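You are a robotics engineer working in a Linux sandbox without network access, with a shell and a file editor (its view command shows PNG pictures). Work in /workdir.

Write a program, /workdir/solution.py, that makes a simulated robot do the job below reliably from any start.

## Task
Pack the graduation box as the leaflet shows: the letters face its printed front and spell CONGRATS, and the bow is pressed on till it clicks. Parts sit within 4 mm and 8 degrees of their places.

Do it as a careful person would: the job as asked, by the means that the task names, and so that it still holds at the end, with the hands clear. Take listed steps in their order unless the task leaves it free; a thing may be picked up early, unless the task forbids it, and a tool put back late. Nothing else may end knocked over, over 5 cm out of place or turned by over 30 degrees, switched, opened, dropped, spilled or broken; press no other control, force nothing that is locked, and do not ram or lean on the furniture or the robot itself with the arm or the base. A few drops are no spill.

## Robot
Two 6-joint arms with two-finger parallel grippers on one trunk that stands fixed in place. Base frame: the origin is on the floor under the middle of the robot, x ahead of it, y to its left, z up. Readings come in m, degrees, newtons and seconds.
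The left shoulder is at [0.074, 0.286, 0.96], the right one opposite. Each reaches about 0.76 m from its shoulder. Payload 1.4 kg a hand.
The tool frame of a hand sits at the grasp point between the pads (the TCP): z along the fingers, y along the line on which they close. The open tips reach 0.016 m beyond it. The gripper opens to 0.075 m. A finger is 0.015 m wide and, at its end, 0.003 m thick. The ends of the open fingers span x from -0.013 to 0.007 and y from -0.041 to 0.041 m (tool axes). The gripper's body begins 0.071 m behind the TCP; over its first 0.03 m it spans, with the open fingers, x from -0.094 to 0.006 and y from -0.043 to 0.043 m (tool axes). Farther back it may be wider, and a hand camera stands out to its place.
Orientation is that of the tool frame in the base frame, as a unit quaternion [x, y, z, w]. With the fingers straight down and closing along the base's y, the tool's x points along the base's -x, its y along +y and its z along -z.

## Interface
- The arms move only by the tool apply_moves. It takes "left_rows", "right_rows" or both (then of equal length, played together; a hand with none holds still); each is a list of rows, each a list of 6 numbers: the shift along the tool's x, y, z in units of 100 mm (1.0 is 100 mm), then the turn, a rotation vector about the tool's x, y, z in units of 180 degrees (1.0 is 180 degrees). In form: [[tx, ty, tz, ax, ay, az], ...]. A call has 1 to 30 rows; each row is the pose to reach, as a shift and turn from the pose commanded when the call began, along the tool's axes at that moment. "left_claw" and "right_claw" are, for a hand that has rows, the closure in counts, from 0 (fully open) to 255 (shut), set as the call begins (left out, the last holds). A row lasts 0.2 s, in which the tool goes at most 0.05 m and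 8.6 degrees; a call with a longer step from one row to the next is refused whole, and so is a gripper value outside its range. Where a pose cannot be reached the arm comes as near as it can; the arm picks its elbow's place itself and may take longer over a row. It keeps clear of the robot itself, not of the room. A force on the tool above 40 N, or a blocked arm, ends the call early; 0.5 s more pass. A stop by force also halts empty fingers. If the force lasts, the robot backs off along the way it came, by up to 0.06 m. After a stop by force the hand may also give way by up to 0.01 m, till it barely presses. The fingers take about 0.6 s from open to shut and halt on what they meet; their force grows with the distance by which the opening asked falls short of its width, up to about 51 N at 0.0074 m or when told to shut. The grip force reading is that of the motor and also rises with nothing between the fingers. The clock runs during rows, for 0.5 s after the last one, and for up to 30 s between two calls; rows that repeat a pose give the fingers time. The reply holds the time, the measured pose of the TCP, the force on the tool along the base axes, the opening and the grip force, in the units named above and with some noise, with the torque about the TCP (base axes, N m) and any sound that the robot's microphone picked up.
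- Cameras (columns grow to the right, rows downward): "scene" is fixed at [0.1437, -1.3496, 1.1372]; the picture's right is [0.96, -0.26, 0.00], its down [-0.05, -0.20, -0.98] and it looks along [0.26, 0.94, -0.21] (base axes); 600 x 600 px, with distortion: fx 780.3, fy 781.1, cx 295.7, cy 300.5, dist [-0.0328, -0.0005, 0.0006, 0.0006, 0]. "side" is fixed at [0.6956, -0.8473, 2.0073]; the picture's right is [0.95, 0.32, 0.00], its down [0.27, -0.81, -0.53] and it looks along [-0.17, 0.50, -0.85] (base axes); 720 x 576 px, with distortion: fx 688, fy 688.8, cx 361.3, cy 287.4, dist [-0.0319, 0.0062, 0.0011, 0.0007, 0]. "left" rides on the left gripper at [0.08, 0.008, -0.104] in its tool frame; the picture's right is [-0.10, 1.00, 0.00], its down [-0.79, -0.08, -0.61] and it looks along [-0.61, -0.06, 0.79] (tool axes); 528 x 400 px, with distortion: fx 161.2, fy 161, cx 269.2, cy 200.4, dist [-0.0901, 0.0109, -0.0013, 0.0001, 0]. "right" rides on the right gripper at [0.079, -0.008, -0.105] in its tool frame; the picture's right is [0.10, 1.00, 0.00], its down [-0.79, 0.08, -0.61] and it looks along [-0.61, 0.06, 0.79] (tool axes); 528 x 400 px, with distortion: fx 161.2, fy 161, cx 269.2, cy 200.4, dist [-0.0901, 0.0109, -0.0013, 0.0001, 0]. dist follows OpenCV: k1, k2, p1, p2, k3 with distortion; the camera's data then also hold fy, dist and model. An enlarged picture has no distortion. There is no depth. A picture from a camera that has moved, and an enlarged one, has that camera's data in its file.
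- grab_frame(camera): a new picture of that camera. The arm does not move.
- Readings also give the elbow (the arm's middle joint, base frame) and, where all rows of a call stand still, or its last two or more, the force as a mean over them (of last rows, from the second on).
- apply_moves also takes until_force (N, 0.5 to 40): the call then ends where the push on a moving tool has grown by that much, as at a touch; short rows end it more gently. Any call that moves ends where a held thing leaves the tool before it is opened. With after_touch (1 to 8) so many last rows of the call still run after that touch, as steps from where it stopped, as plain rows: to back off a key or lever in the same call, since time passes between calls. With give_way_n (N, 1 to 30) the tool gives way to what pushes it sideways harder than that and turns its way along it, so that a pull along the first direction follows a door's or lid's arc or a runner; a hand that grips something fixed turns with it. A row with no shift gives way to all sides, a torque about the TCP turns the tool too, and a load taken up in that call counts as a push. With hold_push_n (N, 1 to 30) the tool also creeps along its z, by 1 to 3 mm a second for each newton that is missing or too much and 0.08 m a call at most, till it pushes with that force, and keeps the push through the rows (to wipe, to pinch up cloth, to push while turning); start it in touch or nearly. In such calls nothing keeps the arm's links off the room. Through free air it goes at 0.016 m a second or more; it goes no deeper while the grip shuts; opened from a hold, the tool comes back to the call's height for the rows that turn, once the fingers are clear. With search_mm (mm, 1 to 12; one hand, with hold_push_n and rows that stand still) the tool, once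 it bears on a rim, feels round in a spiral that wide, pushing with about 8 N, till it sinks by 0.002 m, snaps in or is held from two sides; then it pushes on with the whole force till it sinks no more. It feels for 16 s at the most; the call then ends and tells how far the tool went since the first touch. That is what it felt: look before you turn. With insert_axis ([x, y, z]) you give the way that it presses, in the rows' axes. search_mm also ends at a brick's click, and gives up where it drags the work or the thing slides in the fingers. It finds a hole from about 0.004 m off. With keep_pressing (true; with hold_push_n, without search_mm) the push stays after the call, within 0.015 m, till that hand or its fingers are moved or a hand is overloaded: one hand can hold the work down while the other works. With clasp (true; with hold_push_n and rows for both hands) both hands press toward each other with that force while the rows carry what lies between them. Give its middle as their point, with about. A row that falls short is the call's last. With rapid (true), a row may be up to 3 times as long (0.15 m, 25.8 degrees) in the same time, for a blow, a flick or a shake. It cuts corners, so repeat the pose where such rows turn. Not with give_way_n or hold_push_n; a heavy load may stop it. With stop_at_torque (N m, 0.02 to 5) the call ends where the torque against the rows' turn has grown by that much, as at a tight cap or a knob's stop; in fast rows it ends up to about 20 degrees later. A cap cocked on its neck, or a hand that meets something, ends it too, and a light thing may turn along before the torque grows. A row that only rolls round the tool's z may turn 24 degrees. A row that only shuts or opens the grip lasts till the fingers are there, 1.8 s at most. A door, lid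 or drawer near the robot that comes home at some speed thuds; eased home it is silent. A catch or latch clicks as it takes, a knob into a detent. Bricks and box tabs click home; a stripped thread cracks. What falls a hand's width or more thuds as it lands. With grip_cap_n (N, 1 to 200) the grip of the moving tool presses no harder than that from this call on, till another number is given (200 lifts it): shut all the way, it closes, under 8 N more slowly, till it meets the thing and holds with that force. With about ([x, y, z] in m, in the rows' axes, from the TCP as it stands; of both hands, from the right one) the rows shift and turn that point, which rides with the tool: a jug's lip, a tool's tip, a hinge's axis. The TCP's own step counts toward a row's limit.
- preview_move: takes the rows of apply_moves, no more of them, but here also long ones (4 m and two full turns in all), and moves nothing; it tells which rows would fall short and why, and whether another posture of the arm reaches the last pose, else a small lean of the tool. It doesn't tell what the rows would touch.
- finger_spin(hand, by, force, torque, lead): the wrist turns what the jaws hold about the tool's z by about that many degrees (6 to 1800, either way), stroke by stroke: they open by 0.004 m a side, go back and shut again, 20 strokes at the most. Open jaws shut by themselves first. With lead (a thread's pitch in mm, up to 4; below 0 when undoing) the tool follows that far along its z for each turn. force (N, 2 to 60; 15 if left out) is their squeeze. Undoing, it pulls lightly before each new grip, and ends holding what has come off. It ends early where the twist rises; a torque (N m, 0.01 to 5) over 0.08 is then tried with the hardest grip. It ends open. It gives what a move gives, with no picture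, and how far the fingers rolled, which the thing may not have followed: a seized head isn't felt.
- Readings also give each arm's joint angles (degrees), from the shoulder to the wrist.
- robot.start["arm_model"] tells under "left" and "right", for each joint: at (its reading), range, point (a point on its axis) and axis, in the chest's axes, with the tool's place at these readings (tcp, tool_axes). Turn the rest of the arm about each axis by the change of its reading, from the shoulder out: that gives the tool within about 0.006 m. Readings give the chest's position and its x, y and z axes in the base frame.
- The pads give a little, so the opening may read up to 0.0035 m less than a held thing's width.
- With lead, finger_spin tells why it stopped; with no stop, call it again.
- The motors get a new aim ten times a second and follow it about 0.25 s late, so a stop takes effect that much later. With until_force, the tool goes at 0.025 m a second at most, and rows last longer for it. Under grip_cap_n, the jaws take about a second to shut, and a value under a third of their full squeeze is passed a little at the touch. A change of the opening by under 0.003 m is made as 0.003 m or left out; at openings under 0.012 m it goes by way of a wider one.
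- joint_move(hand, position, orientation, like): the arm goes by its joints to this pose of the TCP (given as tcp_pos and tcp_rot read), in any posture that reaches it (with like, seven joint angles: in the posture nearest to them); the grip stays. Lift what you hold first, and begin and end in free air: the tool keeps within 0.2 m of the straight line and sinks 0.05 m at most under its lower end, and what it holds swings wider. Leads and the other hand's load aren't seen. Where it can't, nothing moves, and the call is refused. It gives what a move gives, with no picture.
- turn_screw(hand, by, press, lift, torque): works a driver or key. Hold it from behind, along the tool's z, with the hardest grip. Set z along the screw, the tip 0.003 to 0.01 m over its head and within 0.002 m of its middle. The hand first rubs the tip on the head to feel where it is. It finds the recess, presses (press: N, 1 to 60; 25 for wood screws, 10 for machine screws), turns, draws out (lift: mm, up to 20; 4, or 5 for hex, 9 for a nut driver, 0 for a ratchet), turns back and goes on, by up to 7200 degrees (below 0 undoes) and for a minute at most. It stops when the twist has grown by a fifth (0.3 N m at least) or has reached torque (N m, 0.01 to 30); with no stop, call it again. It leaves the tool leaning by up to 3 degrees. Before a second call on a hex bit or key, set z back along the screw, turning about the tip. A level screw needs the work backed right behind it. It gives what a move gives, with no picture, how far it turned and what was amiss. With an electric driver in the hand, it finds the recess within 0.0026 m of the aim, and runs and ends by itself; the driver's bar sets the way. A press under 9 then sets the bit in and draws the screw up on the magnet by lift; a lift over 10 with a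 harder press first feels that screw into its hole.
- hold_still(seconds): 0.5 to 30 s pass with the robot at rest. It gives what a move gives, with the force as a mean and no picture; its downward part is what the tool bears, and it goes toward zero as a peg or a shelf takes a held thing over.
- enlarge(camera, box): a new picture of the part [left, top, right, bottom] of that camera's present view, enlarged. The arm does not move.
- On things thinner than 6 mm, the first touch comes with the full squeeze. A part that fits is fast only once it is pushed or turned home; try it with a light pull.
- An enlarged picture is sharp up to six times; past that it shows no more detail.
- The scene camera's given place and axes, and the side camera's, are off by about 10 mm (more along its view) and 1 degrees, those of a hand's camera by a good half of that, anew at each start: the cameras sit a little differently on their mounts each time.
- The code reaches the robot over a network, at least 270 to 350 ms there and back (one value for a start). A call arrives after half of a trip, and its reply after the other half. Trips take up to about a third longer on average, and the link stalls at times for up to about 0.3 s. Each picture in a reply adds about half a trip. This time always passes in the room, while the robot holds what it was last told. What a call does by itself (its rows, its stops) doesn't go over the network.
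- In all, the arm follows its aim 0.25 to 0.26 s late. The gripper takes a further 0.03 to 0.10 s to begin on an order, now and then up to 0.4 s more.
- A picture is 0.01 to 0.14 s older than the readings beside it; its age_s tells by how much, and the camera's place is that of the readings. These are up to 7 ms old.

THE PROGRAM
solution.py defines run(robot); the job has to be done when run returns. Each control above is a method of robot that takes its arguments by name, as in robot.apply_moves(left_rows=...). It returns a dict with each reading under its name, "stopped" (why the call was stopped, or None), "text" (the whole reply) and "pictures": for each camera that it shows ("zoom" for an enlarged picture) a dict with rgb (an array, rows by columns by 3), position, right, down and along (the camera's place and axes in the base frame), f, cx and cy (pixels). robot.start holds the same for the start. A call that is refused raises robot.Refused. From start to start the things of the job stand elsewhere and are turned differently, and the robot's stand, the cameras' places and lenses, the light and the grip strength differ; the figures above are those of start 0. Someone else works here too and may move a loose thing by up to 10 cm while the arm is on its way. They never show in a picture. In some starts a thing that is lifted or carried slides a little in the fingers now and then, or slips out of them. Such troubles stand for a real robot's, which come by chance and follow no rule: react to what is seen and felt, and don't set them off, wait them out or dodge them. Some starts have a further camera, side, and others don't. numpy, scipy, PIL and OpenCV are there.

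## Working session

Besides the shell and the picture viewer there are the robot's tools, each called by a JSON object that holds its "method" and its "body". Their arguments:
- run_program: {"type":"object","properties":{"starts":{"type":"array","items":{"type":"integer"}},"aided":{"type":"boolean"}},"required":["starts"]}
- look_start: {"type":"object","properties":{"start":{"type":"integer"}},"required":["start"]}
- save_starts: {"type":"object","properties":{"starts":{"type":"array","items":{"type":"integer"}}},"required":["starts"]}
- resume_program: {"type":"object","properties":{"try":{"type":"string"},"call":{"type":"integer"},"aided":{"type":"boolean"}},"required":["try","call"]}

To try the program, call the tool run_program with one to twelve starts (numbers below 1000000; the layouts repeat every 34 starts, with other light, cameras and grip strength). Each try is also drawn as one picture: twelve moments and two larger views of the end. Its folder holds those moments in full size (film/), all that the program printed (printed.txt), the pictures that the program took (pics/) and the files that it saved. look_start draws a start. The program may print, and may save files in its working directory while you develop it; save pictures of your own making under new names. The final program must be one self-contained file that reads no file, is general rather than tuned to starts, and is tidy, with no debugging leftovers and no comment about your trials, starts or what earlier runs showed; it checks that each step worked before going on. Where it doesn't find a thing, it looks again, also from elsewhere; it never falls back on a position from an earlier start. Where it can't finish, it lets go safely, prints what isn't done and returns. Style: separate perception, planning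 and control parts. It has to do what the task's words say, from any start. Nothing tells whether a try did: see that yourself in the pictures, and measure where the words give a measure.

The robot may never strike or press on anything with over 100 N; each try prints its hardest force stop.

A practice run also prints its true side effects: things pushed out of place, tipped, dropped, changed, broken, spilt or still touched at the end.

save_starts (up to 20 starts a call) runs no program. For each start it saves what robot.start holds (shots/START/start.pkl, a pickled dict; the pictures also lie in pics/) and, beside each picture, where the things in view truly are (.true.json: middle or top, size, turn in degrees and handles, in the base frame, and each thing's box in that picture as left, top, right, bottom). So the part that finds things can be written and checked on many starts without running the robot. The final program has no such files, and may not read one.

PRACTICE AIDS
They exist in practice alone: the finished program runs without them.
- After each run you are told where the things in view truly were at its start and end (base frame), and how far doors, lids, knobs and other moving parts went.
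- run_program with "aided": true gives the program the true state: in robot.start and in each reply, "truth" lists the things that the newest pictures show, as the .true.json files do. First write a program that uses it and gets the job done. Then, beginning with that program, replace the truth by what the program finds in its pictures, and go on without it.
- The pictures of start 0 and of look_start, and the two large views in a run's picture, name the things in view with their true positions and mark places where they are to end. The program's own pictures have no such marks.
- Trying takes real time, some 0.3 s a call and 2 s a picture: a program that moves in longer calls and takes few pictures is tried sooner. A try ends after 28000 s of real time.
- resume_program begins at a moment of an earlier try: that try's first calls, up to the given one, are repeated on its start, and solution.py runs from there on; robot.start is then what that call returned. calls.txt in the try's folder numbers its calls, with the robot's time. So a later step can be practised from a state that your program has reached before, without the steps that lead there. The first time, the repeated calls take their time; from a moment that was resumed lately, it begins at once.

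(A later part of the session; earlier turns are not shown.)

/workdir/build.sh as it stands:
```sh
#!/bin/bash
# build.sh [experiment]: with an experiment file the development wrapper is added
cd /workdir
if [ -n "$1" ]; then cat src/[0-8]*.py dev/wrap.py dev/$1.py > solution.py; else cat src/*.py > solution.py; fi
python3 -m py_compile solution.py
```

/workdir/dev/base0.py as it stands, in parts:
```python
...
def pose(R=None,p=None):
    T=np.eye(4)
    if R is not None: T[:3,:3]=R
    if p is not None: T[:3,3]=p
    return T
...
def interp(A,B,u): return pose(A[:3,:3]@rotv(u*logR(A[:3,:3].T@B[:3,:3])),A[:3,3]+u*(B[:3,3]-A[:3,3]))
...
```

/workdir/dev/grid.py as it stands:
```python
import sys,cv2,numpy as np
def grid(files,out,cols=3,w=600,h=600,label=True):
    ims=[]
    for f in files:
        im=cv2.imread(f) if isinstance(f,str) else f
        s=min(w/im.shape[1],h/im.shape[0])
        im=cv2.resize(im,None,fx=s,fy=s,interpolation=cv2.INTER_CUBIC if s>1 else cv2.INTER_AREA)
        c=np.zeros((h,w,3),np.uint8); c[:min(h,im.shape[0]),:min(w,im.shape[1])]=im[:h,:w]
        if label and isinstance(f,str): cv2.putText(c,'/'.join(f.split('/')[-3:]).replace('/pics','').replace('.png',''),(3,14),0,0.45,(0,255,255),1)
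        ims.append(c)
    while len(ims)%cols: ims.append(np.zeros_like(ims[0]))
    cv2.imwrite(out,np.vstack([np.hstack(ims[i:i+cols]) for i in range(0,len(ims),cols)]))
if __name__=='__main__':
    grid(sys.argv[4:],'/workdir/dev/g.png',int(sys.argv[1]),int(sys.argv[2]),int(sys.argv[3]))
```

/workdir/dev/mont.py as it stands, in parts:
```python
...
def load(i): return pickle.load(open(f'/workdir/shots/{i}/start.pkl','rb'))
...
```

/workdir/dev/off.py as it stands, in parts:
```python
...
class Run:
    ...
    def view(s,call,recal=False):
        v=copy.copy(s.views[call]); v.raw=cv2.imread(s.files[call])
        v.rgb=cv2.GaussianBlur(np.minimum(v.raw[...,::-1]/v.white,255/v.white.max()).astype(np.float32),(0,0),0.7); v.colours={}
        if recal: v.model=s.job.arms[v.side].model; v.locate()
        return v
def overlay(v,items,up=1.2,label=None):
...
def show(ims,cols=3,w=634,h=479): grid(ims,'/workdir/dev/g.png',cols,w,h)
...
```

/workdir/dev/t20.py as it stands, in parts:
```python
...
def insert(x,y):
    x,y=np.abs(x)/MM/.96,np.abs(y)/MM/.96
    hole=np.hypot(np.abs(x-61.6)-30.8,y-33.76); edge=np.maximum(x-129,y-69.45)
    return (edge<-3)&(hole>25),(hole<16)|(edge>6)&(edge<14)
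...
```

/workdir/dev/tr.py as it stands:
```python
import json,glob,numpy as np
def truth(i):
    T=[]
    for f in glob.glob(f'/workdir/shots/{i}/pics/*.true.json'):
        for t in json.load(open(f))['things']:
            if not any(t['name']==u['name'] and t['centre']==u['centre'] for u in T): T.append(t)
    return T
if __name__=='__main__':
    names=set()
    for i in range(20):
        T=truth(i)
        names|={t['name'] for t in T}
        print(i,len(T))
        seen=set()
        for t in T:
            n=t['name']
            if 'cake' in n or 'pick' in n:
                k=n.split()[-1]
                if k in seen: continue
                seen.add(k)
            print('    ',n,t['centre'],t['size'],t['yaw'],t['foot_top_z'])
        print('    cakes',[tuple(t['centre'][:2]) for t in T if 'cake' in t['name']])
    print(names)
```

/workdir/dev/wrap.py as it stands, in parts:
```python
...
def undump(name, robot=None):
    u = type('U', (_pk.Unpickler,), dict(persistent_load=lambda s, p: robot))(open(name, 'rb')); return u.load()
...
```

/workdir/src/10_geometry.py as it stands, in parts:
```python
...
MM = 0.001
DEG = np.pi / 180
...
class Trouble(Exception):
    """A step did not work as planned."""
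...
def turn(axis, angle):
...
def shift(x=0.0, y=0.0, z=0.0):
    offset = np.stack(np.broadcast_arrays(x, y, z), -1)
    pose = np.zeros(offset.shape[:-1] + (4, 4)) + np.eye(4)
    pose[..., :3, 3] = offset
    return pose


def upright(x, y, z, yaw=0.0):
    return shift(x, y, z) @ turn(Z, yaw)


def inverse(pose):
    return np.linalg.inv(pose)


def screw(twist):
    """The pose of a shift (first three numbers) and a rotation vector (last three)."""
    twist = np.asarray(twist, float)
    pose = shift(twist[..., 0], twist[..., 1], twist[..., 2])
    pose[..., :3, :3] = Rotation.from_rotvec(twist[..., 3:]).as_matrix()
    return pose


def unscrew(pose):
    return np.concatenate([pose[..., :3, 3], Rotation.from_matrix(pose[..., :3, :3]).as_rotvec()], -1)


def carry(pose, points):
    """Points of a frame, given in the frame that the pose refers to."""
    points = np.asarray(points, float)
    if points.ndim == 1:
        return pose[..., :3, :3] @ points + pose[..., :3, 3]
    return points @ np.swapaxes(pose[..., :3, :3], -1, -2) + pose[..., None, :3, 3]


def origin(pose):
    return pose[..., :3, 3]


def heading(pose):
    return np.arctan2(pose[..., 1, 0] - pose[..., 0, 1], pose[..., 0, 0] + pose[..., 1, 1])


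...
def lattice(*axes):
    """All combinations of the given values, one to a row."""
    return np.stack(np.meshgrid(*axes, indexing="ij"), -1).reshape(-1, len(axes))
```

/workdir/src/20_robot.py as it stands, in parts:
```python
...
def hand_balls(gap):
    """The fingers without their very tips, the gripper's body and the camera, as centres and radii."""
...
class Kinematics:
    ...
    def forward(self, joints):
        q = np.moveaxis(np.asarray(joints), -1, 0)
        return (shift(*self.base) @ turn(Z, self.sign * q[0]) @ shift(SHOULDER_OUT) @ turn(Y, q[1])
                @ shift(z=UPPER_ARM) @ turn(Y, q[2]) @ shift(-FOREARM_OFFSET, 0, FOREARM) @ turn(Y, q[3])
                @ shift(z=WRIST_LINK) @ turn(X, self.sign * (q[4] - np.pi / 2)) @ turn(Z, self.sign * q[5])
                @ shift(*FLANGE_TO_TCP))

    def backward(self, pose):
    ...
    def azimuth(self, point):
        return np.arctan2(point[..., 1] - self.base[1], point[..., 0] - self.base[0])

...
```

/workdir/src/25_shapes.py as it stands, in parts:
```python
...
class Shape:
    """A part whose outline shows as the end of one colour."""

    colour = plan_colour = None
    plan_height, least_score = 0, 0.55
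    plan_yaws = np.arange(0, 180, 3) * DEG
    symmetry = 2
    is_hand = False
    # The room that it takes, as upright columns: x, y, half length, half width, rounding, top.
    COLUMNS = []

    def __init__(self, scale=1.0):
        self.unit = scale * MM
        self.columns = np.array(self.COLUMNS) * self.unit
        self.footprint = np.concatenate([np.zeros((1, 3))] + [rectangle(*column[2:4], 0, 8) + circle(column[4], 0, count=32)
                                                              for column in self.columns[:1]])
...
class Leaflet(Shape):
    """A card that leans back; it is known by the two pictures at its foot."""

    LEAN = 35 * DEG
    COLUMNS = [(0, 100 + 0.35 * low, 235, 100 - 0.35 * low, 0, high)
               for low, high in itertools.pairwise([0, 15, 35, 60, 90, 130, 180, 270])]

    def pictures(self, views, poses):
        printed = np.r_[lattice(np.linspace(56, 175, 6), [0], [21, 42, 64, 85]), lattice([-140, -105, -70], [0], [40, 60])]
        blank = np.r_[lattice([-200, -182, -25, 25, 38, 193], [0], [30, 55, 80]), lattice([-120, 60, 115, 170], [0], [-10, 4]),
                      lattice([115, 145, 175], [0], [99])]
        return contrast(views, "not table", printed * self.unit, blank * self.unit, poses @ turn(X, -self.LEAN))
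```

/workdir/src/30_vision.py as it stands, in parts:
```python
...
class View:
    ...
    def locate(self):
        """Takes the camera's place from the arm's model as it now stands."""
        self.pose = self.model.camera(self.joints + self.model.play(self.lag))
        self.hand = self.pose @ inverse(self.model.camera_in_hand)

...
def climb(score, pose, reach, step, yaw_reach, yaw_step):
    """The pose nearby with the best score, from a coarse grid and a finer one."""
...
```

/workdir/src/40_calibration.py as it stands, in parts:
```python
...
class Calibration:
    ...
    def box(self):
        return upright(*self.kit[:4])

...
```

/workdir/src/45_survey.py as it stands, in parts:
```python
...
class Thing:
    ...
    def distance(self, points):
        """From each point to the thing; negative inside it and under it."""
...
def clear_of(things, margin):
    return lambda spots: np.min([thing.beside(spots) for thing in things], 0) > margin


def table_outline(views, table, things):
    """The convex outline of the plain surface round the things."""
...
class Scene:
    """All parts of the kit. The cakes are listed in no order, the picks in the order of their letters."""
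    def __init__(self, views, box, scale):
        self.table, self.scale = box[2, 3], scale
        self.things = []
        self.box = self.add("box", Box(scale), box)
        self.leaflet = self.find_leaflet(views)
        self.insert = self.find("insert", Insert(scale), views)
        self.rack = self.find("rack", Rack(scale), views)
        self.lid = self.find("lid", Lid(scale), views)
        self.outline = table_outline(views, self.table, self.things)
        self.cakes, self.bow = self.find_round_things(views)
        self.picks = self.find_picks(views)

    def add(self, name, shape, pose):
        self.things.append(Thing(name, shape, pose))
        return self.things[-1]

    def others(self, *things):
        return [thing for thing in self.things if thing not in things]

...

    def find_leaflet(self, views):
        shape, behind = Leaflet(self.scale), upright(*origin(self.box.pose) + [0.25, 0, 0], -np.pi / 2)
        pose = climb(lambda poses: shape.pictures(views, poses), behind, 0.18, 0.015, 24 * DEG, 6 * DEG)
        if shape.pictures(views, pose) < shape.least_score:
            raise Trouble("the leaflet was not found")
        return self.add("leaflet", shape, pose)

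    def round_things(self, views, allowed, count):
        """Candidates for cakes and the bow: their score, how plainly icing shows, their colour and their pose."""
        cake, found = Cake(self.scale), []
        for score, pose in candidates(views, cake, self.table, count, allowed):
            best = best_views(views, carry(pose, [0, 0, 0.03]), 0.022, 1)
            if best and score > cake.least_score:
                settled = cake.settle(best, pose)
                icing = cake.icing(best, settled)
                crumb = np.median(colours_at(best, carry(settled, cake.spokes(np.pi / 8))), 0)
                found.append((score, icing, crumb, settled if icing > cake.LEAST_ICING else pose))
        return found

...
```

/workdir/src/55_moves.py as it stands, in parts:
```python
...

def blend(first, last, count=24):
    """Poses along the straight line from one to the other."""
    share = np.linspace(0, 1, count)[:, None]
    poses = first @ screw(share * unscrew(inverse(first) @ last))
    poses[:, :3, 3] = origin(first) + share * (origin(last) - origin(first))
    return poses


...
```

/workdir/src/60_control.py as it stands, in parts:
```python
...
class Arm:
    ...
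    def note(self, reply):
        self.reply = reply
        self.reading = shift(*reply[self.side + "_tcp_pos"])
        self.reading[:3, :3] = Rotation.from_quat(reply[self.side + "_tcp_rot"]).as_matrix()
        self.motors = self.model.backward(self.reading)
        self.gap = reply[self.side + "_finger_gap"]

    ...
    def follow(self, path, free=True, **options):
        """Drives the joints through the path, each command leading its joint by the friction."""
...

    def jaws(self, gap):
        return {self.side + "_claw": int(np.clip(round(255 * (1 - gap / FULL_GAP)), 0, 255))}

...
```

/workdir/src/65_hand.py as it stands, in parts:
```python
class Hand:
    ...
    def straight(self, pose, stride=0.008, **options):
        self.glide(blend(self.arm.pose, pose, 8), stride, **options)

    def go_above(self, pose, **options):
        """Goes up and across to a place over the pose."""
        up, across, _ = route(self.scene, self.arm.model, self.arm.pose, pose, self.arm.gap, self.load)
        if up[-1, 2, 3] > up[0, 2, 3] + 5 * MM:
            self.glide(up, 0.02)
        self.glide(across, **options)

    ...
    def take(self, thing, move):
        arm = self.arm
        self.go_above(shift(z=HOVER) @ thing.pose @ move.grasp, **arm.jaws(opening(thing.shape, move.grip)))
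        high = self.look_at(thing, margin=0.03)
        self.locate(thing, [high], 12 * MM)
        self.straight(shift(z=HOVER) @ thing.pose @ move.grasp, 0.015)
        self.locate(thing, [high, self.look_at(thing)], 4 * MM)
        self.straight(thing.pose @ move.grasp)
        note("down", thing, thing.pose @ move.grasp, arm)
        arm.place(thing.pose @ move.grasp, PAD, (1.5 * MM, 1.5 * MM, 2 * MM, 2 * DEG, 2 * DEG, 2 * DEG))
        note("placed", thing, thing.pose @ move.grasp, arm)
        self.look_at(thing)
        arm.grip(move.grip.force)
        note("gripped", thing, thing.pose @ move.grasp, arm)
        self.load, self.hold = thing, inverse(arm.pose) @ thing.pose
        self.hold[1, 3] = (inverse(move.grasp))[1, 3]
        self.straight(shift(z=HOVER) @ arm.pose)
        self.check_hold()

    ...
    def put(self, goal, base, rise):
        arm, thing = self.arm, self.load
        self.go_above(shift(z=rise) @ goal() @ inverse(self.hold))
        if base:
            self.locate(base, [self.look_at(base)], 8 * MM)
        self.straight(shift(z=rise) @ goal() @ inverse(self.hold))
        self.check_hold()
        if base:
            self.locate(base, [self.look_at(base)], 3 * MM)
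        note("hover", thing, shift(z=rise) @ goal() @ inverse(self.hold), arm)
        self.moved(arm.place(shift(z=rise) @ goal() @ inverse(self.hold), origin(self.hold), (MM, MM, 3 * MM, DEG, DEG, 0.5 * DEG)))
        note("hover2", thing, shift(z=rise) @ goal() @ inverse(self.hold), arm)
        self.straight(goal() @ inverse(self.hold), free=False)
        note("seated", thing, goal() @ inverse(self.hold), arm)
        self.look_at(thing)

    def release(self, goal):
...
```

View /workdir/start0/pics/000_side.png

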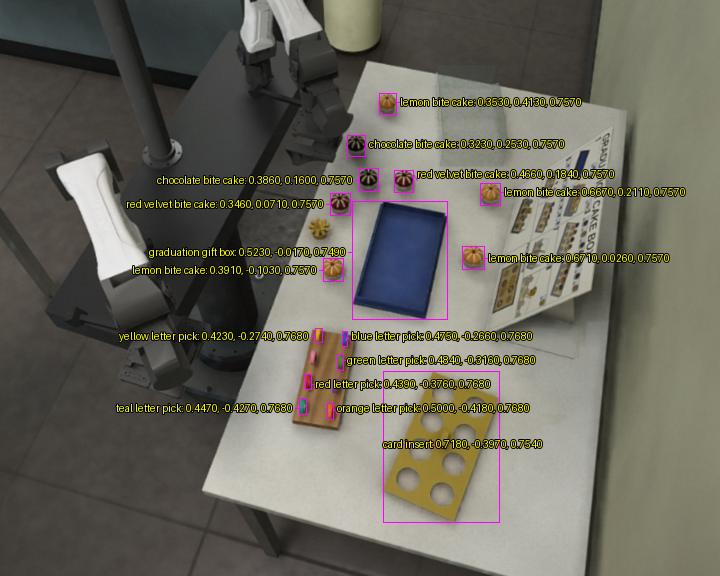

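```bash
cd /workdir && python3 - <<'E'
import re
p='src/55_moves.py'; s=open(p).read()
i=s.index('def blend(')
s=s[:i]+'''def blend(first, last, shares=np.linspace(0, 1, 16)):
    """Poses along the straight line from one to the other."""
    poses = first @ screw(shares[:, None] * unscrew(inverse(first) @ last))
    poses[:, :3, 3] = origin(first) + shares[:, None] * (origin(last) - origin(first))
    return poses


def swing(model, first, last, dip):
    """Poses from one to the other that go round the arm's base, drawn in by the dip at half way."""
    time = np.linspace(0, 1, 32)
    shares = time - (dip > 0) * 0.9 * np.sin(2 * np.pi * time) / (2 * np.pi)
    planes = shift(*model.base) @ turn(Z, np.interp(shares, [0, 1], model.azimuth(origin(np.array([first, last])))))
    local = blend(inverse(planes[0]) @ first, inverse(planes[-1]) @ last, shares)
    local[:, 0, 3] -= np.clip(local[:, 0, 3] - 0.3, 0, dip * np.sin(np.pi * time))
    return planes @ local


def within_reach(model, poses, least_bend):
    """Draws the poses towards the shoulder as far as is needed to keep the elbow bent."""
    joints = model.backward(poses)
    return model.forward(joints + np.maximum(least_bend - joints[..., 2:3], 0) * [0, -0.49, 1, -0.51, 0, 0])


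def route(scene, model, first, last, gap, load=None):
    """The way up and the way across, as low as is safe with that load and high without one."""
    centres, radii = hand_balls(gap)
    if load:
        centres = np.r_[centres, carry(inverse(first) @ load.pose, load.shape.footprint)]
        radii = np.r_[radii, np.zeros(len(centres) - len(radii))]
    bends = np.minimum(model.backward(np.array([first, last]))[:, 2], 45 * DEG)
    lowest, ways = max(first[2, 3], last[2, 3], 0 if load else scene.table + 0.135), []
    for height in lowest + np.arange(0, 0.17, 0.015):
        up, down = (within_reach(model, blend(end, shift(z=height - end[2, 3]) @ end), bend) for end, bend in zip((first, last), bends))
        for dip in (0, 0.06, 0.12):
            across = within_reach(model, swing(model, up[-1], down[-1], dip), np.linspace(*bends, 32)[:, None])
            points = carry(across, centres)
            room = min((thing.distance(points) - radii).min() - thing.shape.berth for thing in scene.others(load))
            if room > 0:
                return up, across
            ways.append((room, up, across))
    return max(ways, key=lambda way: way[0])[1:]
'''
open(p,'w').write(s)
p='src/25_shapes.py'; s=open(p).read()
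s=s.replace("""    symmetry = 2
    is_hand = False""","""    symmetry, berth = 2, 18 * MM
    is_hand = False""")
s=s.replace("""    LEAN = 35 * DEG
""","""    LEAN, berth = 35 * DEG, 30 * MM
""")
open(p,'w').write(s)
p='src/60_control.py'; s=open(p).read()
s=s.replace('''    def jaws(self, gap):''','''    def rest(self):
        """Takes the lead off the joints, which would otherwise creep on."""
        self.follow([self.joints], free=False)

    def jaws(self, gap):''')
open(p,'w').write(s)
p='src/65_hand.py'; s=open(p).read()
s=s.replace("blend(self.arm.pose, pose, 8)","blend(self.arm.pose, pose)").replace("up, across, _ =","up, across =")
s=s.replace("""        note("placed", thing, thing.pose @ move.grasp, arm)
""","""        note("placed", thing, thing.pose @ move.grasp, arm)
        arm.rest()
""")
s=s.replace("""        note("seated", thing, goal() @ inverse(self.hold), arm)
""","""        note("seated", thing, goal() @ inverse(self.hold), arm)
        arm.rest()
""")
open(p,'w').write(s)
p='src/45_survey.py'; s=open(p).read()
s=s.replace("behind, 0.18, 0.015, 24 * DEG, 6 * DEG)","behind, 0.24, 0.015, 30 * DEG, 6 * DEG)")
open(p,'w').write(s)
E
./build.sh x6
```

```text
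(no output)
```

{"method": "run_program", "body": {"starts": [12], "aided": true}}

```text
start 12: the program crashed; ended at 230 s after 108 calls; force stops 0; side effects: none; picture: runs/026_start12/film.png
truly, at the start (base frame, m): graduation gift box middle [0.423, -0.09, 0.752], turned -93.0 degrees; card insert middle [0.598, -0.406, 0.757], turned -8.0 degrees; chocolate bite cake middle [0.313, 0.147, 0.76], turned -104.0 degrees; lemon bite cake middle [0.283, 0.466, 0.76], turned 104.0 degrees; red velvet bite cake middle [0.226, -0.186, 0.76], turned 102.0 degrees; lemon bite cake middle [0.288, 0.065, 0.76], turned 174.0 degrees; lemon bite cake middle [0.242, 0.283, 0.76], turned 19.0 degrees; red velvet bite cake middle [0.276, 0.354, 0.76], turned -10.0 degrees; lemon bite cake middle [0.559, -0.056, 0.76], turned 84.0 degrees; chocolate bite cake middle [0.386, 0.393, 0.76], turned 8.0 degrees; red letter pick middle [0.266, -0.42, 0.772], turned -118.0 degrees; orange letter pick middle [0.289, -0.491, 0.772], turned -118.0 degrees; yellow letter pick middle [0.314, -0.329, 0.772], turned -118.0 degrees; green letter pick middle [0.338, -0.4, 0.772], turned -118.0 degrees; teal letter pick middle [0.242, -0.466, 0.772], turned -118.0 degrees; blue letter pick middle [0.362, -0.354, 0.772], turned -118.0 degrees
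truly, at the end (base frame, m): graduation gift box middle [0.423, -0.09, 0.752], turned -93.0 degrees; card insert middle [0.598, -0.406, 0.757], turned -8.0 degrees; chocolate bite cake middle [0.313, 0.147, 0.76], turned -104.0 degrees; lemon bite cake middle [0.283, 0.466, 0.76], turned 104.0 degrees; red velvet bite cake middle [0.226, -0.186, 0.76], turned 102.0 degrees; lemon bite cake middle [0.288, 0.065, 0.76], turned 174.0 degrees; lemon bite cake middle [0.242, 0.283, 0.76], turned 19.0 degrees; red velvet bite cake middle [0.276, 0.354, 0.76], turned -10.0 degrees; lemon bite cake middle [0.559, -0.056, 0.76], turned 84.0 degrees; chocolate bite cake middle [0.386, 0.393, 0.76], turned 8.0 degrees; red letter pick middle [0.266, -0.42, 0.772], turned -118.0 degrees; orange letter pick middle [0.289, -0.491, 0.772], turned -118.0 degrees; yellow letter pick middle [0.314, -0.329, 0.772], turned -118.0 degrees; green letter pick middle [0.338, -0.4, 0.772], turned -118.0 degrees; teal letter pick middle [0.242, -0.466, 0.772], turned -118.0 degrees; blue letter pick middle [0.362, -0.354, 0.772], turned -118.0 degrees
== insert right tilt 8 cost 1.2
[86] locate  insert     sup 0.54 n 344 d  -1.2  -1.1   0.6 |  -0.2  -0.2   1.1 | truth -61.3   6.9   0.9 yaw -89.9
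[88] locate  insert     sup 0.49 n 687 d   0.1  -0.3  -0.9 |  -0.6  -0.5   0.1 | truth -61.3   6.7  -0.0 yaw -89.8
[89] down    insert     err  -1.1   0.2  -1.8 |   0.2   0.0  -0.1 gap 46.9 grip 0.1 F  -0.5  -0.2   0.2
[89] placed  insert     err  -1.1   0.2  -1.8 |   0.2   0.0  -0.1 gap 46.9 grip 0.1 F  -0.5  -0.2   0.2
[92] gripped insert     err   1.3   0.8  -0.1 |   0.4  -0.4   0.0 gap 0.0 grip 11.1 F  -1.4   0.9   0.0
[94] hold    insert     sup 0.01 n 271 d   0.2  -0.8   2.7 |  -0.9  -2.1  -0.2 | truth -61.5   7.2  41.4 yaw -89.8
[97] locate  box        sup 1.00 n 247 d  -1.0  -0.2   0.3 |  -0.2   0.2  -0.0 | truth  -0.6  -1.2   0.7 yaw 89.4
[100] hold    insert     sup 0.00 n 268 d  -0.0   0.0   0.0 |   0.0  -0.0   0.0 | truth -177.1 315.9  34.0 yaw 4.4
[101] locate  box        sup 0.99 n 194 d   0.1  -0.1  -1.2 |  -0.1   0.0   0.0 | truth  -0.5  -1.3  -0.5 yaw 89.4
[101] hover   insert     err  -0.8   1.8   0.9 |  -0.2   0.0   0.1 gap 0.0 grip 11.0 F  -0.5  -0.8   0.4
[102] hover2  insert     err  -0.8  -0.9   0.5 |  -0.2   0.1  -0.3 gap 0.0 grip 11.4 F  -1.0   0.1   1.5
[103] seated  insert     err   1.2   0.5  -0.2 |   0.2  -0.1   0.3 gap 0.0 grip 10.5 F   0.7  -0.4   0.8
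[108] locate  insert     sup 0.00 n 327 d   0.0   0.0   0.0 |   0.0  -0.0  -0.0 | truth -175.5 314.7   3.2 yaw 4.4
Traceback (most recent call last):
  File "solution.py", line 1733, in run
    go(S.insert, lambda: S.box.pose @ shift(z=3.7 * u), S.box, 0.03)
    ~~^^^^^^^^^^^^^^^^^^^^^^^^^^^^^^^^^^^^^^^^^^^^^^^^^^^^^^^^^^^^^^
  File "solution.py", line 1732, in go
    last[0] = h; h.take(thing, m); h.put(lambda: goal() @ m.twist, base, rise); h.release(goal() @ m.twist); snapshot(spy, job)
                                                                                ~~~~~~~~~^^^^^^^^^^^^^^^^^^
  File "solution.py", line 1605, in release
    self.locate(thing, [self.look_at(thing)], 4 * MM)
    ~~~~~~~~~~~^^^^^^^^^^^^^^^^^^^^^^^^^^^^^^^^^^^^^^
  File "solution.py", line 1552, in locate
    raise Trouble(f"the {thing.name} is not where it was")
<run_path>.Trouble: the insert is not where it was
```

```bash
cd /workdir/dev && ls ../runs/026_start12 ../runs/026_start12/pics | head -80 | tr '\n' ' ' && cat > t37.py <<'E'
from off import *
R=Run(26,12)
ims=[]
for n in R.notes[:2]:
    v=R.view(n['calls'][-1]); ims.append(overlay(v,[(n['shape'],n['before'],(255,0,0)),(n['shape'],n['fit'].pose)]))
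J=undump(R.d+'/job84.pkl')
for v in J.views[5:]:
    v=R.view(v.call); v.model=J.arms[v.side].model; v.locate(); ims.append(overlay(v,[(J.scene.insert.shape,J.scene.insert.pose)]))
show(ims[:2]+ims[3:])
E
python3 t37.py
```

```text
../runs/026_start12: calls.txt film film.png job84.pkl log.pkl pics printed.txt solution.py  ../runs/026_start12/pics: 000_left.json 000_left.png 000_right.json 000_right.png 000_scene.json 000_scene.png 000_side.json 000_side.png 006_zoom.json 006_zoom.png 008_zoom.json 008_zoom.png 011_zoom.json 011_zoom.png 012_zoom.json 012_zoom.png 015_zoom.json 015_zoom.png 017_zoom.json 017_zoom.png 018_zoom.json 018_zoom.png 021_zoom.json 021_zoom.png 024_zoom.json 024_zoom.png 025_zoom.json 025_zoom.png 028_zoom.json 028_zoom.png 030_zoom.json 030_zoom.png 031_zoom.json 031_zoom.png 034_zoom.json 034_zoom.png 037_zoom.json 037_zoom.png 038_zoom.json 038_zoom.png 041_zoom.json 041_zoom.png 045_zoom.json 045_zoom.png 047_zoom.json 047_zoom.png 050_zoom.json 050_zoom.png 052_zoom.json 052_zoom.png 055_zoom.json 055_zoom.png 059_zoom.json 059_zoom.png 061_zoom.json 061_zoom.png 064_zoom.json 064_zoom.png 065_zoom.json 065_zoom.png 067_zoom.json 067_zoom.png 070_zoom.json 070_zoom.png 071_zoom.json 071_zoom.png 073_zoom.json 073_zoom.png 076_zoom.json 
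```

View /workdir/dev/g.png

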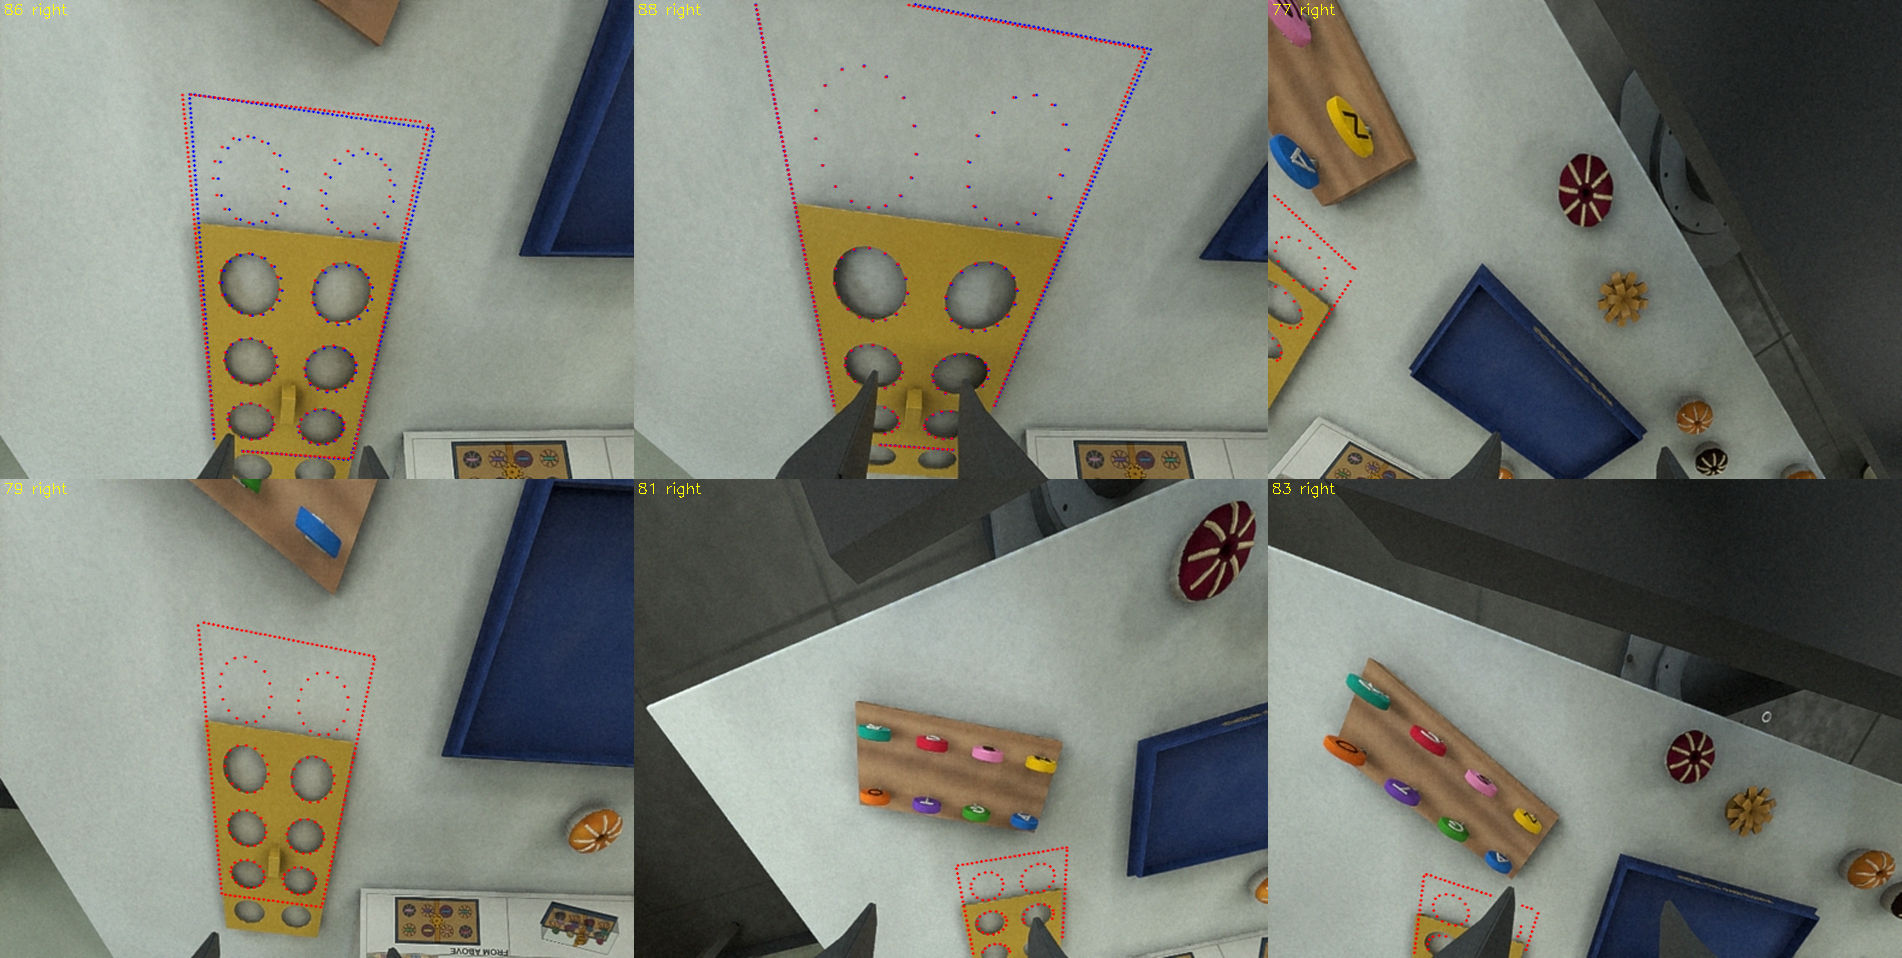

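```bash
cd /workdir/dev && cat >> off.py <<'E'
def survey(n,st):
    R=Run(n,st); f=sorted(glob.glob(R.d+'/job*.pkl'),key=os.path.getmtime)[0]; R.job=undump(f); return R,[R.view(v.call,True) for v in R.job.views],R.job.calibration
E
cat > t38.py <<'E'
from off import *
R,views,c=survey(26,12); S=R.job.scene; L=S.leaflet; print(origin(L.pose),heading(L.pose)/DEG,L.shape.pictures(views,L.pose))
printed = np.r_[lattice(np.linspace(56, 175, 6), [0], [21, 42, 64, 85]), lattice([-140, -105, -70], [0], [40, 60])]*L.shape.unit
blank = np.r_[lattice([-200, -182, -25, 25, 38, 193], [0], [30, 55, 80]), lattice([-120, 60, 115, 170], [0], [-10, 4]),lattice([115, 145, 175], [0], [99])]*L.shape.unit
ims=[overlay(v,[(printed,L.pose@turn(X,-35*DEG)),(blank,L.pose@turn(X,-35*DEG),(255,0,0)),(L.shape.footprint,L.pose,(0,255,0))]) for v in views]
show([ims[i] for i in (0,2,5,7)],2)
E
python3 t38.py
```

```text
[ 0.62  -0.283  0.74 ] -108.0 0.6395229670466208
```

View /workdir/dev/g.png

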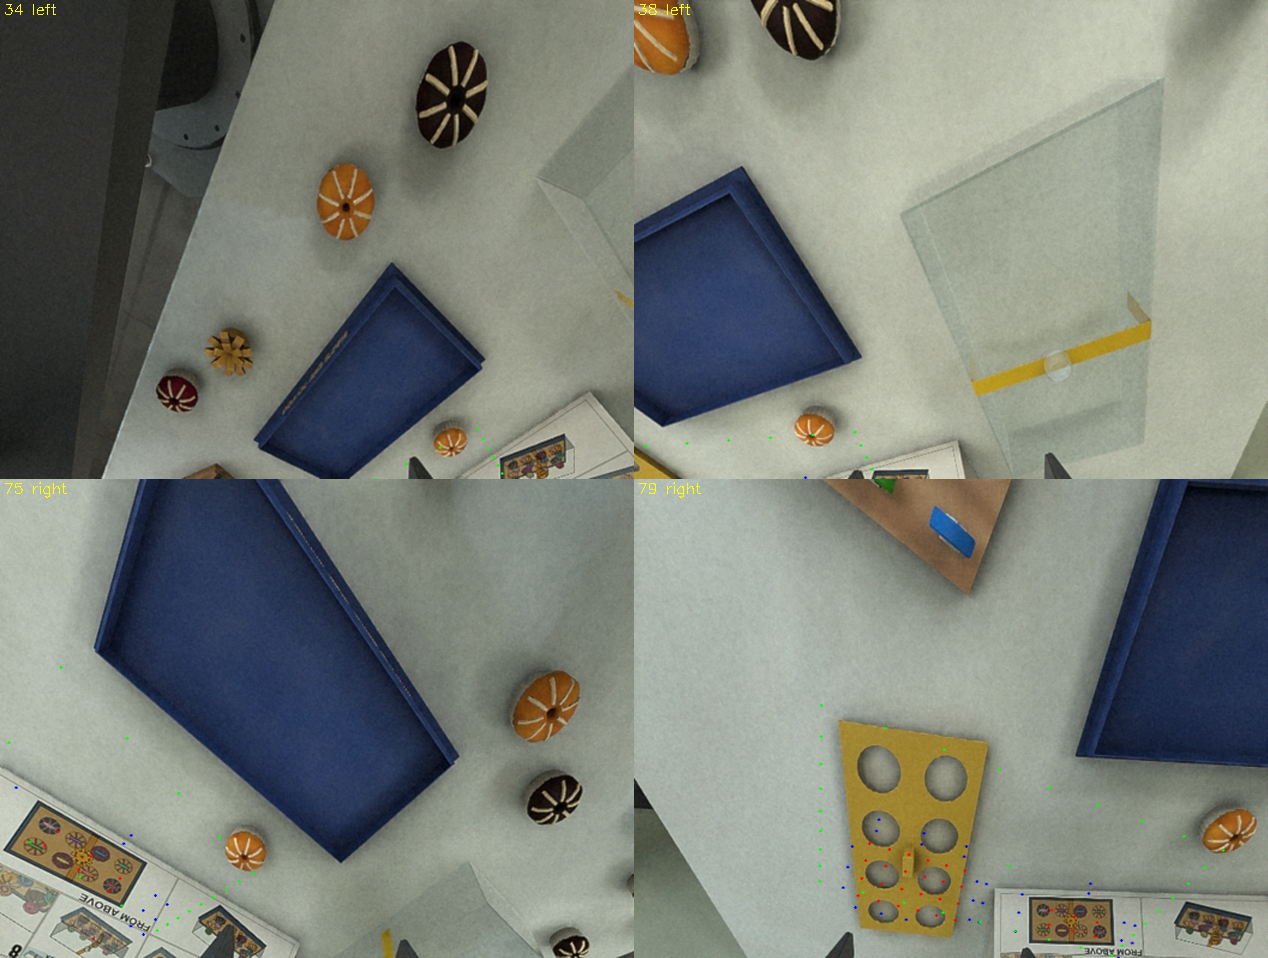

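```bash
cd /workdir && python3 - <<'E'
p='src/45_survey.py'; s=open(p).read()
s=s.replace('''        self.leaflet = self.find_leaflet(views)
        self.insert''','''        self.insert''').replace('''        self.outline = table_outline(views, self.table, self.things)
''','''        self.leaflet = self.find_leaflet(views)
        self.outline = table_outline(views, self.table, self.things)
''')
a=s.index('    def find_leaflet'); b=s.index('    def round_things')
s=s[:a]+'''    def find_leaflet(self, views):
        def score(poses):
            return shape.pictures(views, poses) * clear_of(self.things, -0.02)(carry(poses, shape.footprint)).all(-1)

        shape, behind = Leaflet(self.scale), upright(*origin(self.box.pose) + [0.25, 0, 0], -np.pi / 2)
        pose = climb(score, behind, 0.18, 0.015, 18 * DEG, 6 * DEG)
        if score(pose) < shape.least_score:
            raise Trouble("the leaflet was not found")
        return self.add("leaflet", shape, pose)

'''+s[b:]
open(p,'w').write(s)
E
cd dev && cat > t39.py <<'E'
from off import *
R,views,c=survey(26,12); S=Scene(views,c.box,c.scale); L=S.leaflet; print(origin(L.pose),heading(L.pose)/DEG,L.shape.pictures(views,L.pose),origin(S.insert.pose))
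E
python3 t39.py; cd ..; ./build.sh x6
```

```text
[ 0.658 -0.096  0.74 ] -88.0 0.6024038402522608 [ 0.598 -0.407  0.74 ]
```

{"method": "run_program", "body": {"starts": [12], "aided": true}}

```text
start 12: the program crashed; ended at 225 s after 107 calls; force stops 0; side effects: none; picture: runs/027_start12/film.png
truly, at the start (base frame, m): graduation gift box middle [0.423, -0.09, 0.752], turned -93.0 degrees; card insert middle [0.598, -0.406, 0.757], turned -8.0 degrees; chocolate bite cake middle [0.313, 0.147, 0.76], turned -104.0 degrees; lemon bite cake middle [0.283, 0.466, 0.76], turned 104.0 degrees; red velvet bite cake middle [0.226, -0.186, 0.76], turned 102.0 degrees; lemon bite cake middle [0.288, 0.065, 0.76], turned 174.0 degrees; lemon bite cake middle [0.242, 0.283, 0.76], turned 19.0 degrees; red velvet bite cake middle [0.276, 0.354, 0.76], turned -10.0 degrees; lemon bite cake middle [0.559, -0.056, 0.76], turned 84.0 degrees; chocolate bite cake middle [0.386, 0.393, 0.76], turned 8.0 degrees; red letter pick middle [0.266, -0.42, 0.772], turned -118.0 degrees; orange letter pick middle [0.289, -0.491, 0.772], turned -118.0 degrees; yellow letter pick middle [0.314, -0.329, 0.772], turned -118.0 degrees; green letter pick middle [0.338, -0.4, 0.772], turned -118.0 degrees; teal letter pick middle [0.242, -0.466, 0.772], turned -118.0 degrees; blue letter pick middle [0.362, -0.354, 0.772], turned -118.0 degrees
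truly, at the end (base frame, m): graduation gift box middle [0.423, -0.09, 0.752], turned -93.0 degrees; card insert middle [0.623, -0.458, 0.757], turned -8.0 degrees; chocolate bite cake middle [0.313, 0.147, 0.76], turned -104.0 degrees; lemon bite cake middle [0.283, 0.466, 0.76], turned 104.0 degrees; red velvet bite cake middle [0.226, -0.186, 0.76], turned 102.0 degrees; lemon bite cake middle [0.288, 0.065, 0.76], turned 174.0 degrees; lemon bite cake middle [0.242, 0.283, 0.76], turned 19.0 degrees; red velvet bite cake middle [0.276, 0.354, 0.76], turned -10.0 degrees; lemon bite cake middle [0.559, -0.056, 0.76], turned 84.0 degrees; chocolate bite cake middle [0.386, 0.393, 0.76], turned 8.0 degrees; red letter pick middle [0.266, -0.42, 0.772], turned -118.0 degrees; orange letter pick middle [0.289, -0.491, 0.772], turned -118.0 degrees; yellow letter pick middle [0.314, -0.329, 0.772], turned -118.0 degrees; green letter pick middle [0.338, -0.4, 0.772], turned -118.0 degrees; teal letter pick middle [0.242, -0.466, 0.772], turned -118.0 degrees; blue letter pick middle [0.362, -0.354, 0.772], turned -118.0 degrees
== insert right tilt 20 cost 1.8
[86] locate  insert     sup 1.00 n 348 d   0.7  -0.8   0.2 |  -0.3  -0.2   1.1 | truth   0.6  -1.7   0.8 yaw -89.9
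[88] locate  insert     sup 0.55 n 629 d   0.0   0.0  -0.0 |  -0.2  -0.2   0.0 | truth -24.4  50.3   0.8 yaw -89.9
[89] down    insert     err  -2.7  -0.8  -4.5 |   0.0   0.5  -0.1 gap 46.9 grip 0.1 F  -0.3   0.1   0.4
[90] placed  insert     err   4.6  -0.2   2.5 |  -0.1  -0.9  -0.7 gap 46.9 grip 0.1 F  -1.9   0.8   0.0
[93] gripped insert     err   4.6  -0.3   2.5 |  -0.1  -0.9  -0.7 gap 0.0 grip 11.4 F   0.1   0.4   0.2
[95] hold    insert     sup 0.02 n 283 d  -0.5  -0.1   0.5 |  -2.9  -2.9  -1.0 | truth -26.6  49.6  38.7 yaw 89.4
[98] locate  box        sup 1.00 n 223 d  -0.6   0.9  -0.3 |   0.1  -0.0  -0.0 | truth  -0.6  -0.1   0.2 yaw 89.3
[100] hold    insert     sup 0.00 n 282 d   0.0   0.0   0.0 |  -0.0  -0.0  -0.0 | truth -200.3 367.9  33.6 yaw 4.0
[101] locate  box        sup 1.00 n 183 d  -0.8   0.2  -0.8 |   0.0   0.0   0.0 | truth  -1.4   0.2  -0.5 yaw 89.4
[101] hover   insert     err   0.9  -0.7   0.4 |  -0.2   0.1  -0.3 gap 0.0 grip 10.9 F  -0.5  -0.2   1.3
[101] hover2  insert     err   0.9  -0.7   0.4 |  -0.2   0.1  -0.3 gap 0.0 grip 10.9 F  -0.5  -0.2   1.3
[102] seated  insert     err   0.4   0.3  -1.4 |   0.1   0.0  -0.1 gap 0.0 grip 10.8 F  -0.4   0.7   0.7
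[107] locate  insert     sup 0.00 n 282 d   0.0   0.0   0.0 |   0.0  -0.0   0.0 | truth -201.4 368.2   3.1 yaw 4.4
Traceback (most recent call last):
  File "solution.py", line 1736, in run
    go(S.insert, lambda: S.box.pose @ shift(z=3.7 * u), S.box, 0.03)
    ~~^^^^^^^^^^^^^^^^^^^^^^^^^^^^^^^^^^^^^^^^^^^^^^^^^^^^^^^^^^^^^^
  File "solution.py", line 1735, in go
    last[0] = h; h.take(thing, m); h.put(lambda: goal() @ m.twist, base, rise); h.release(goal() @ m.twist); snapshot(spy, job)
                                                                                ~~~~~~~~~^^^^^^^^^^^^^^^^^^
  File "solution.py", line 1608, in release
    self.locate(thing, [self.look_at(thing)], 4 * MM)
    ~~~~~~~~~~~^^^^^^^^^^^^^^^^^^^^^^^^^^^^^^^^^^^^^^
  File "solution.py", line 1555, in locate
    raise Trouble(f"the {thing.name} is not where it was")
<run_path>.Trouble: the insert is not where it was
```

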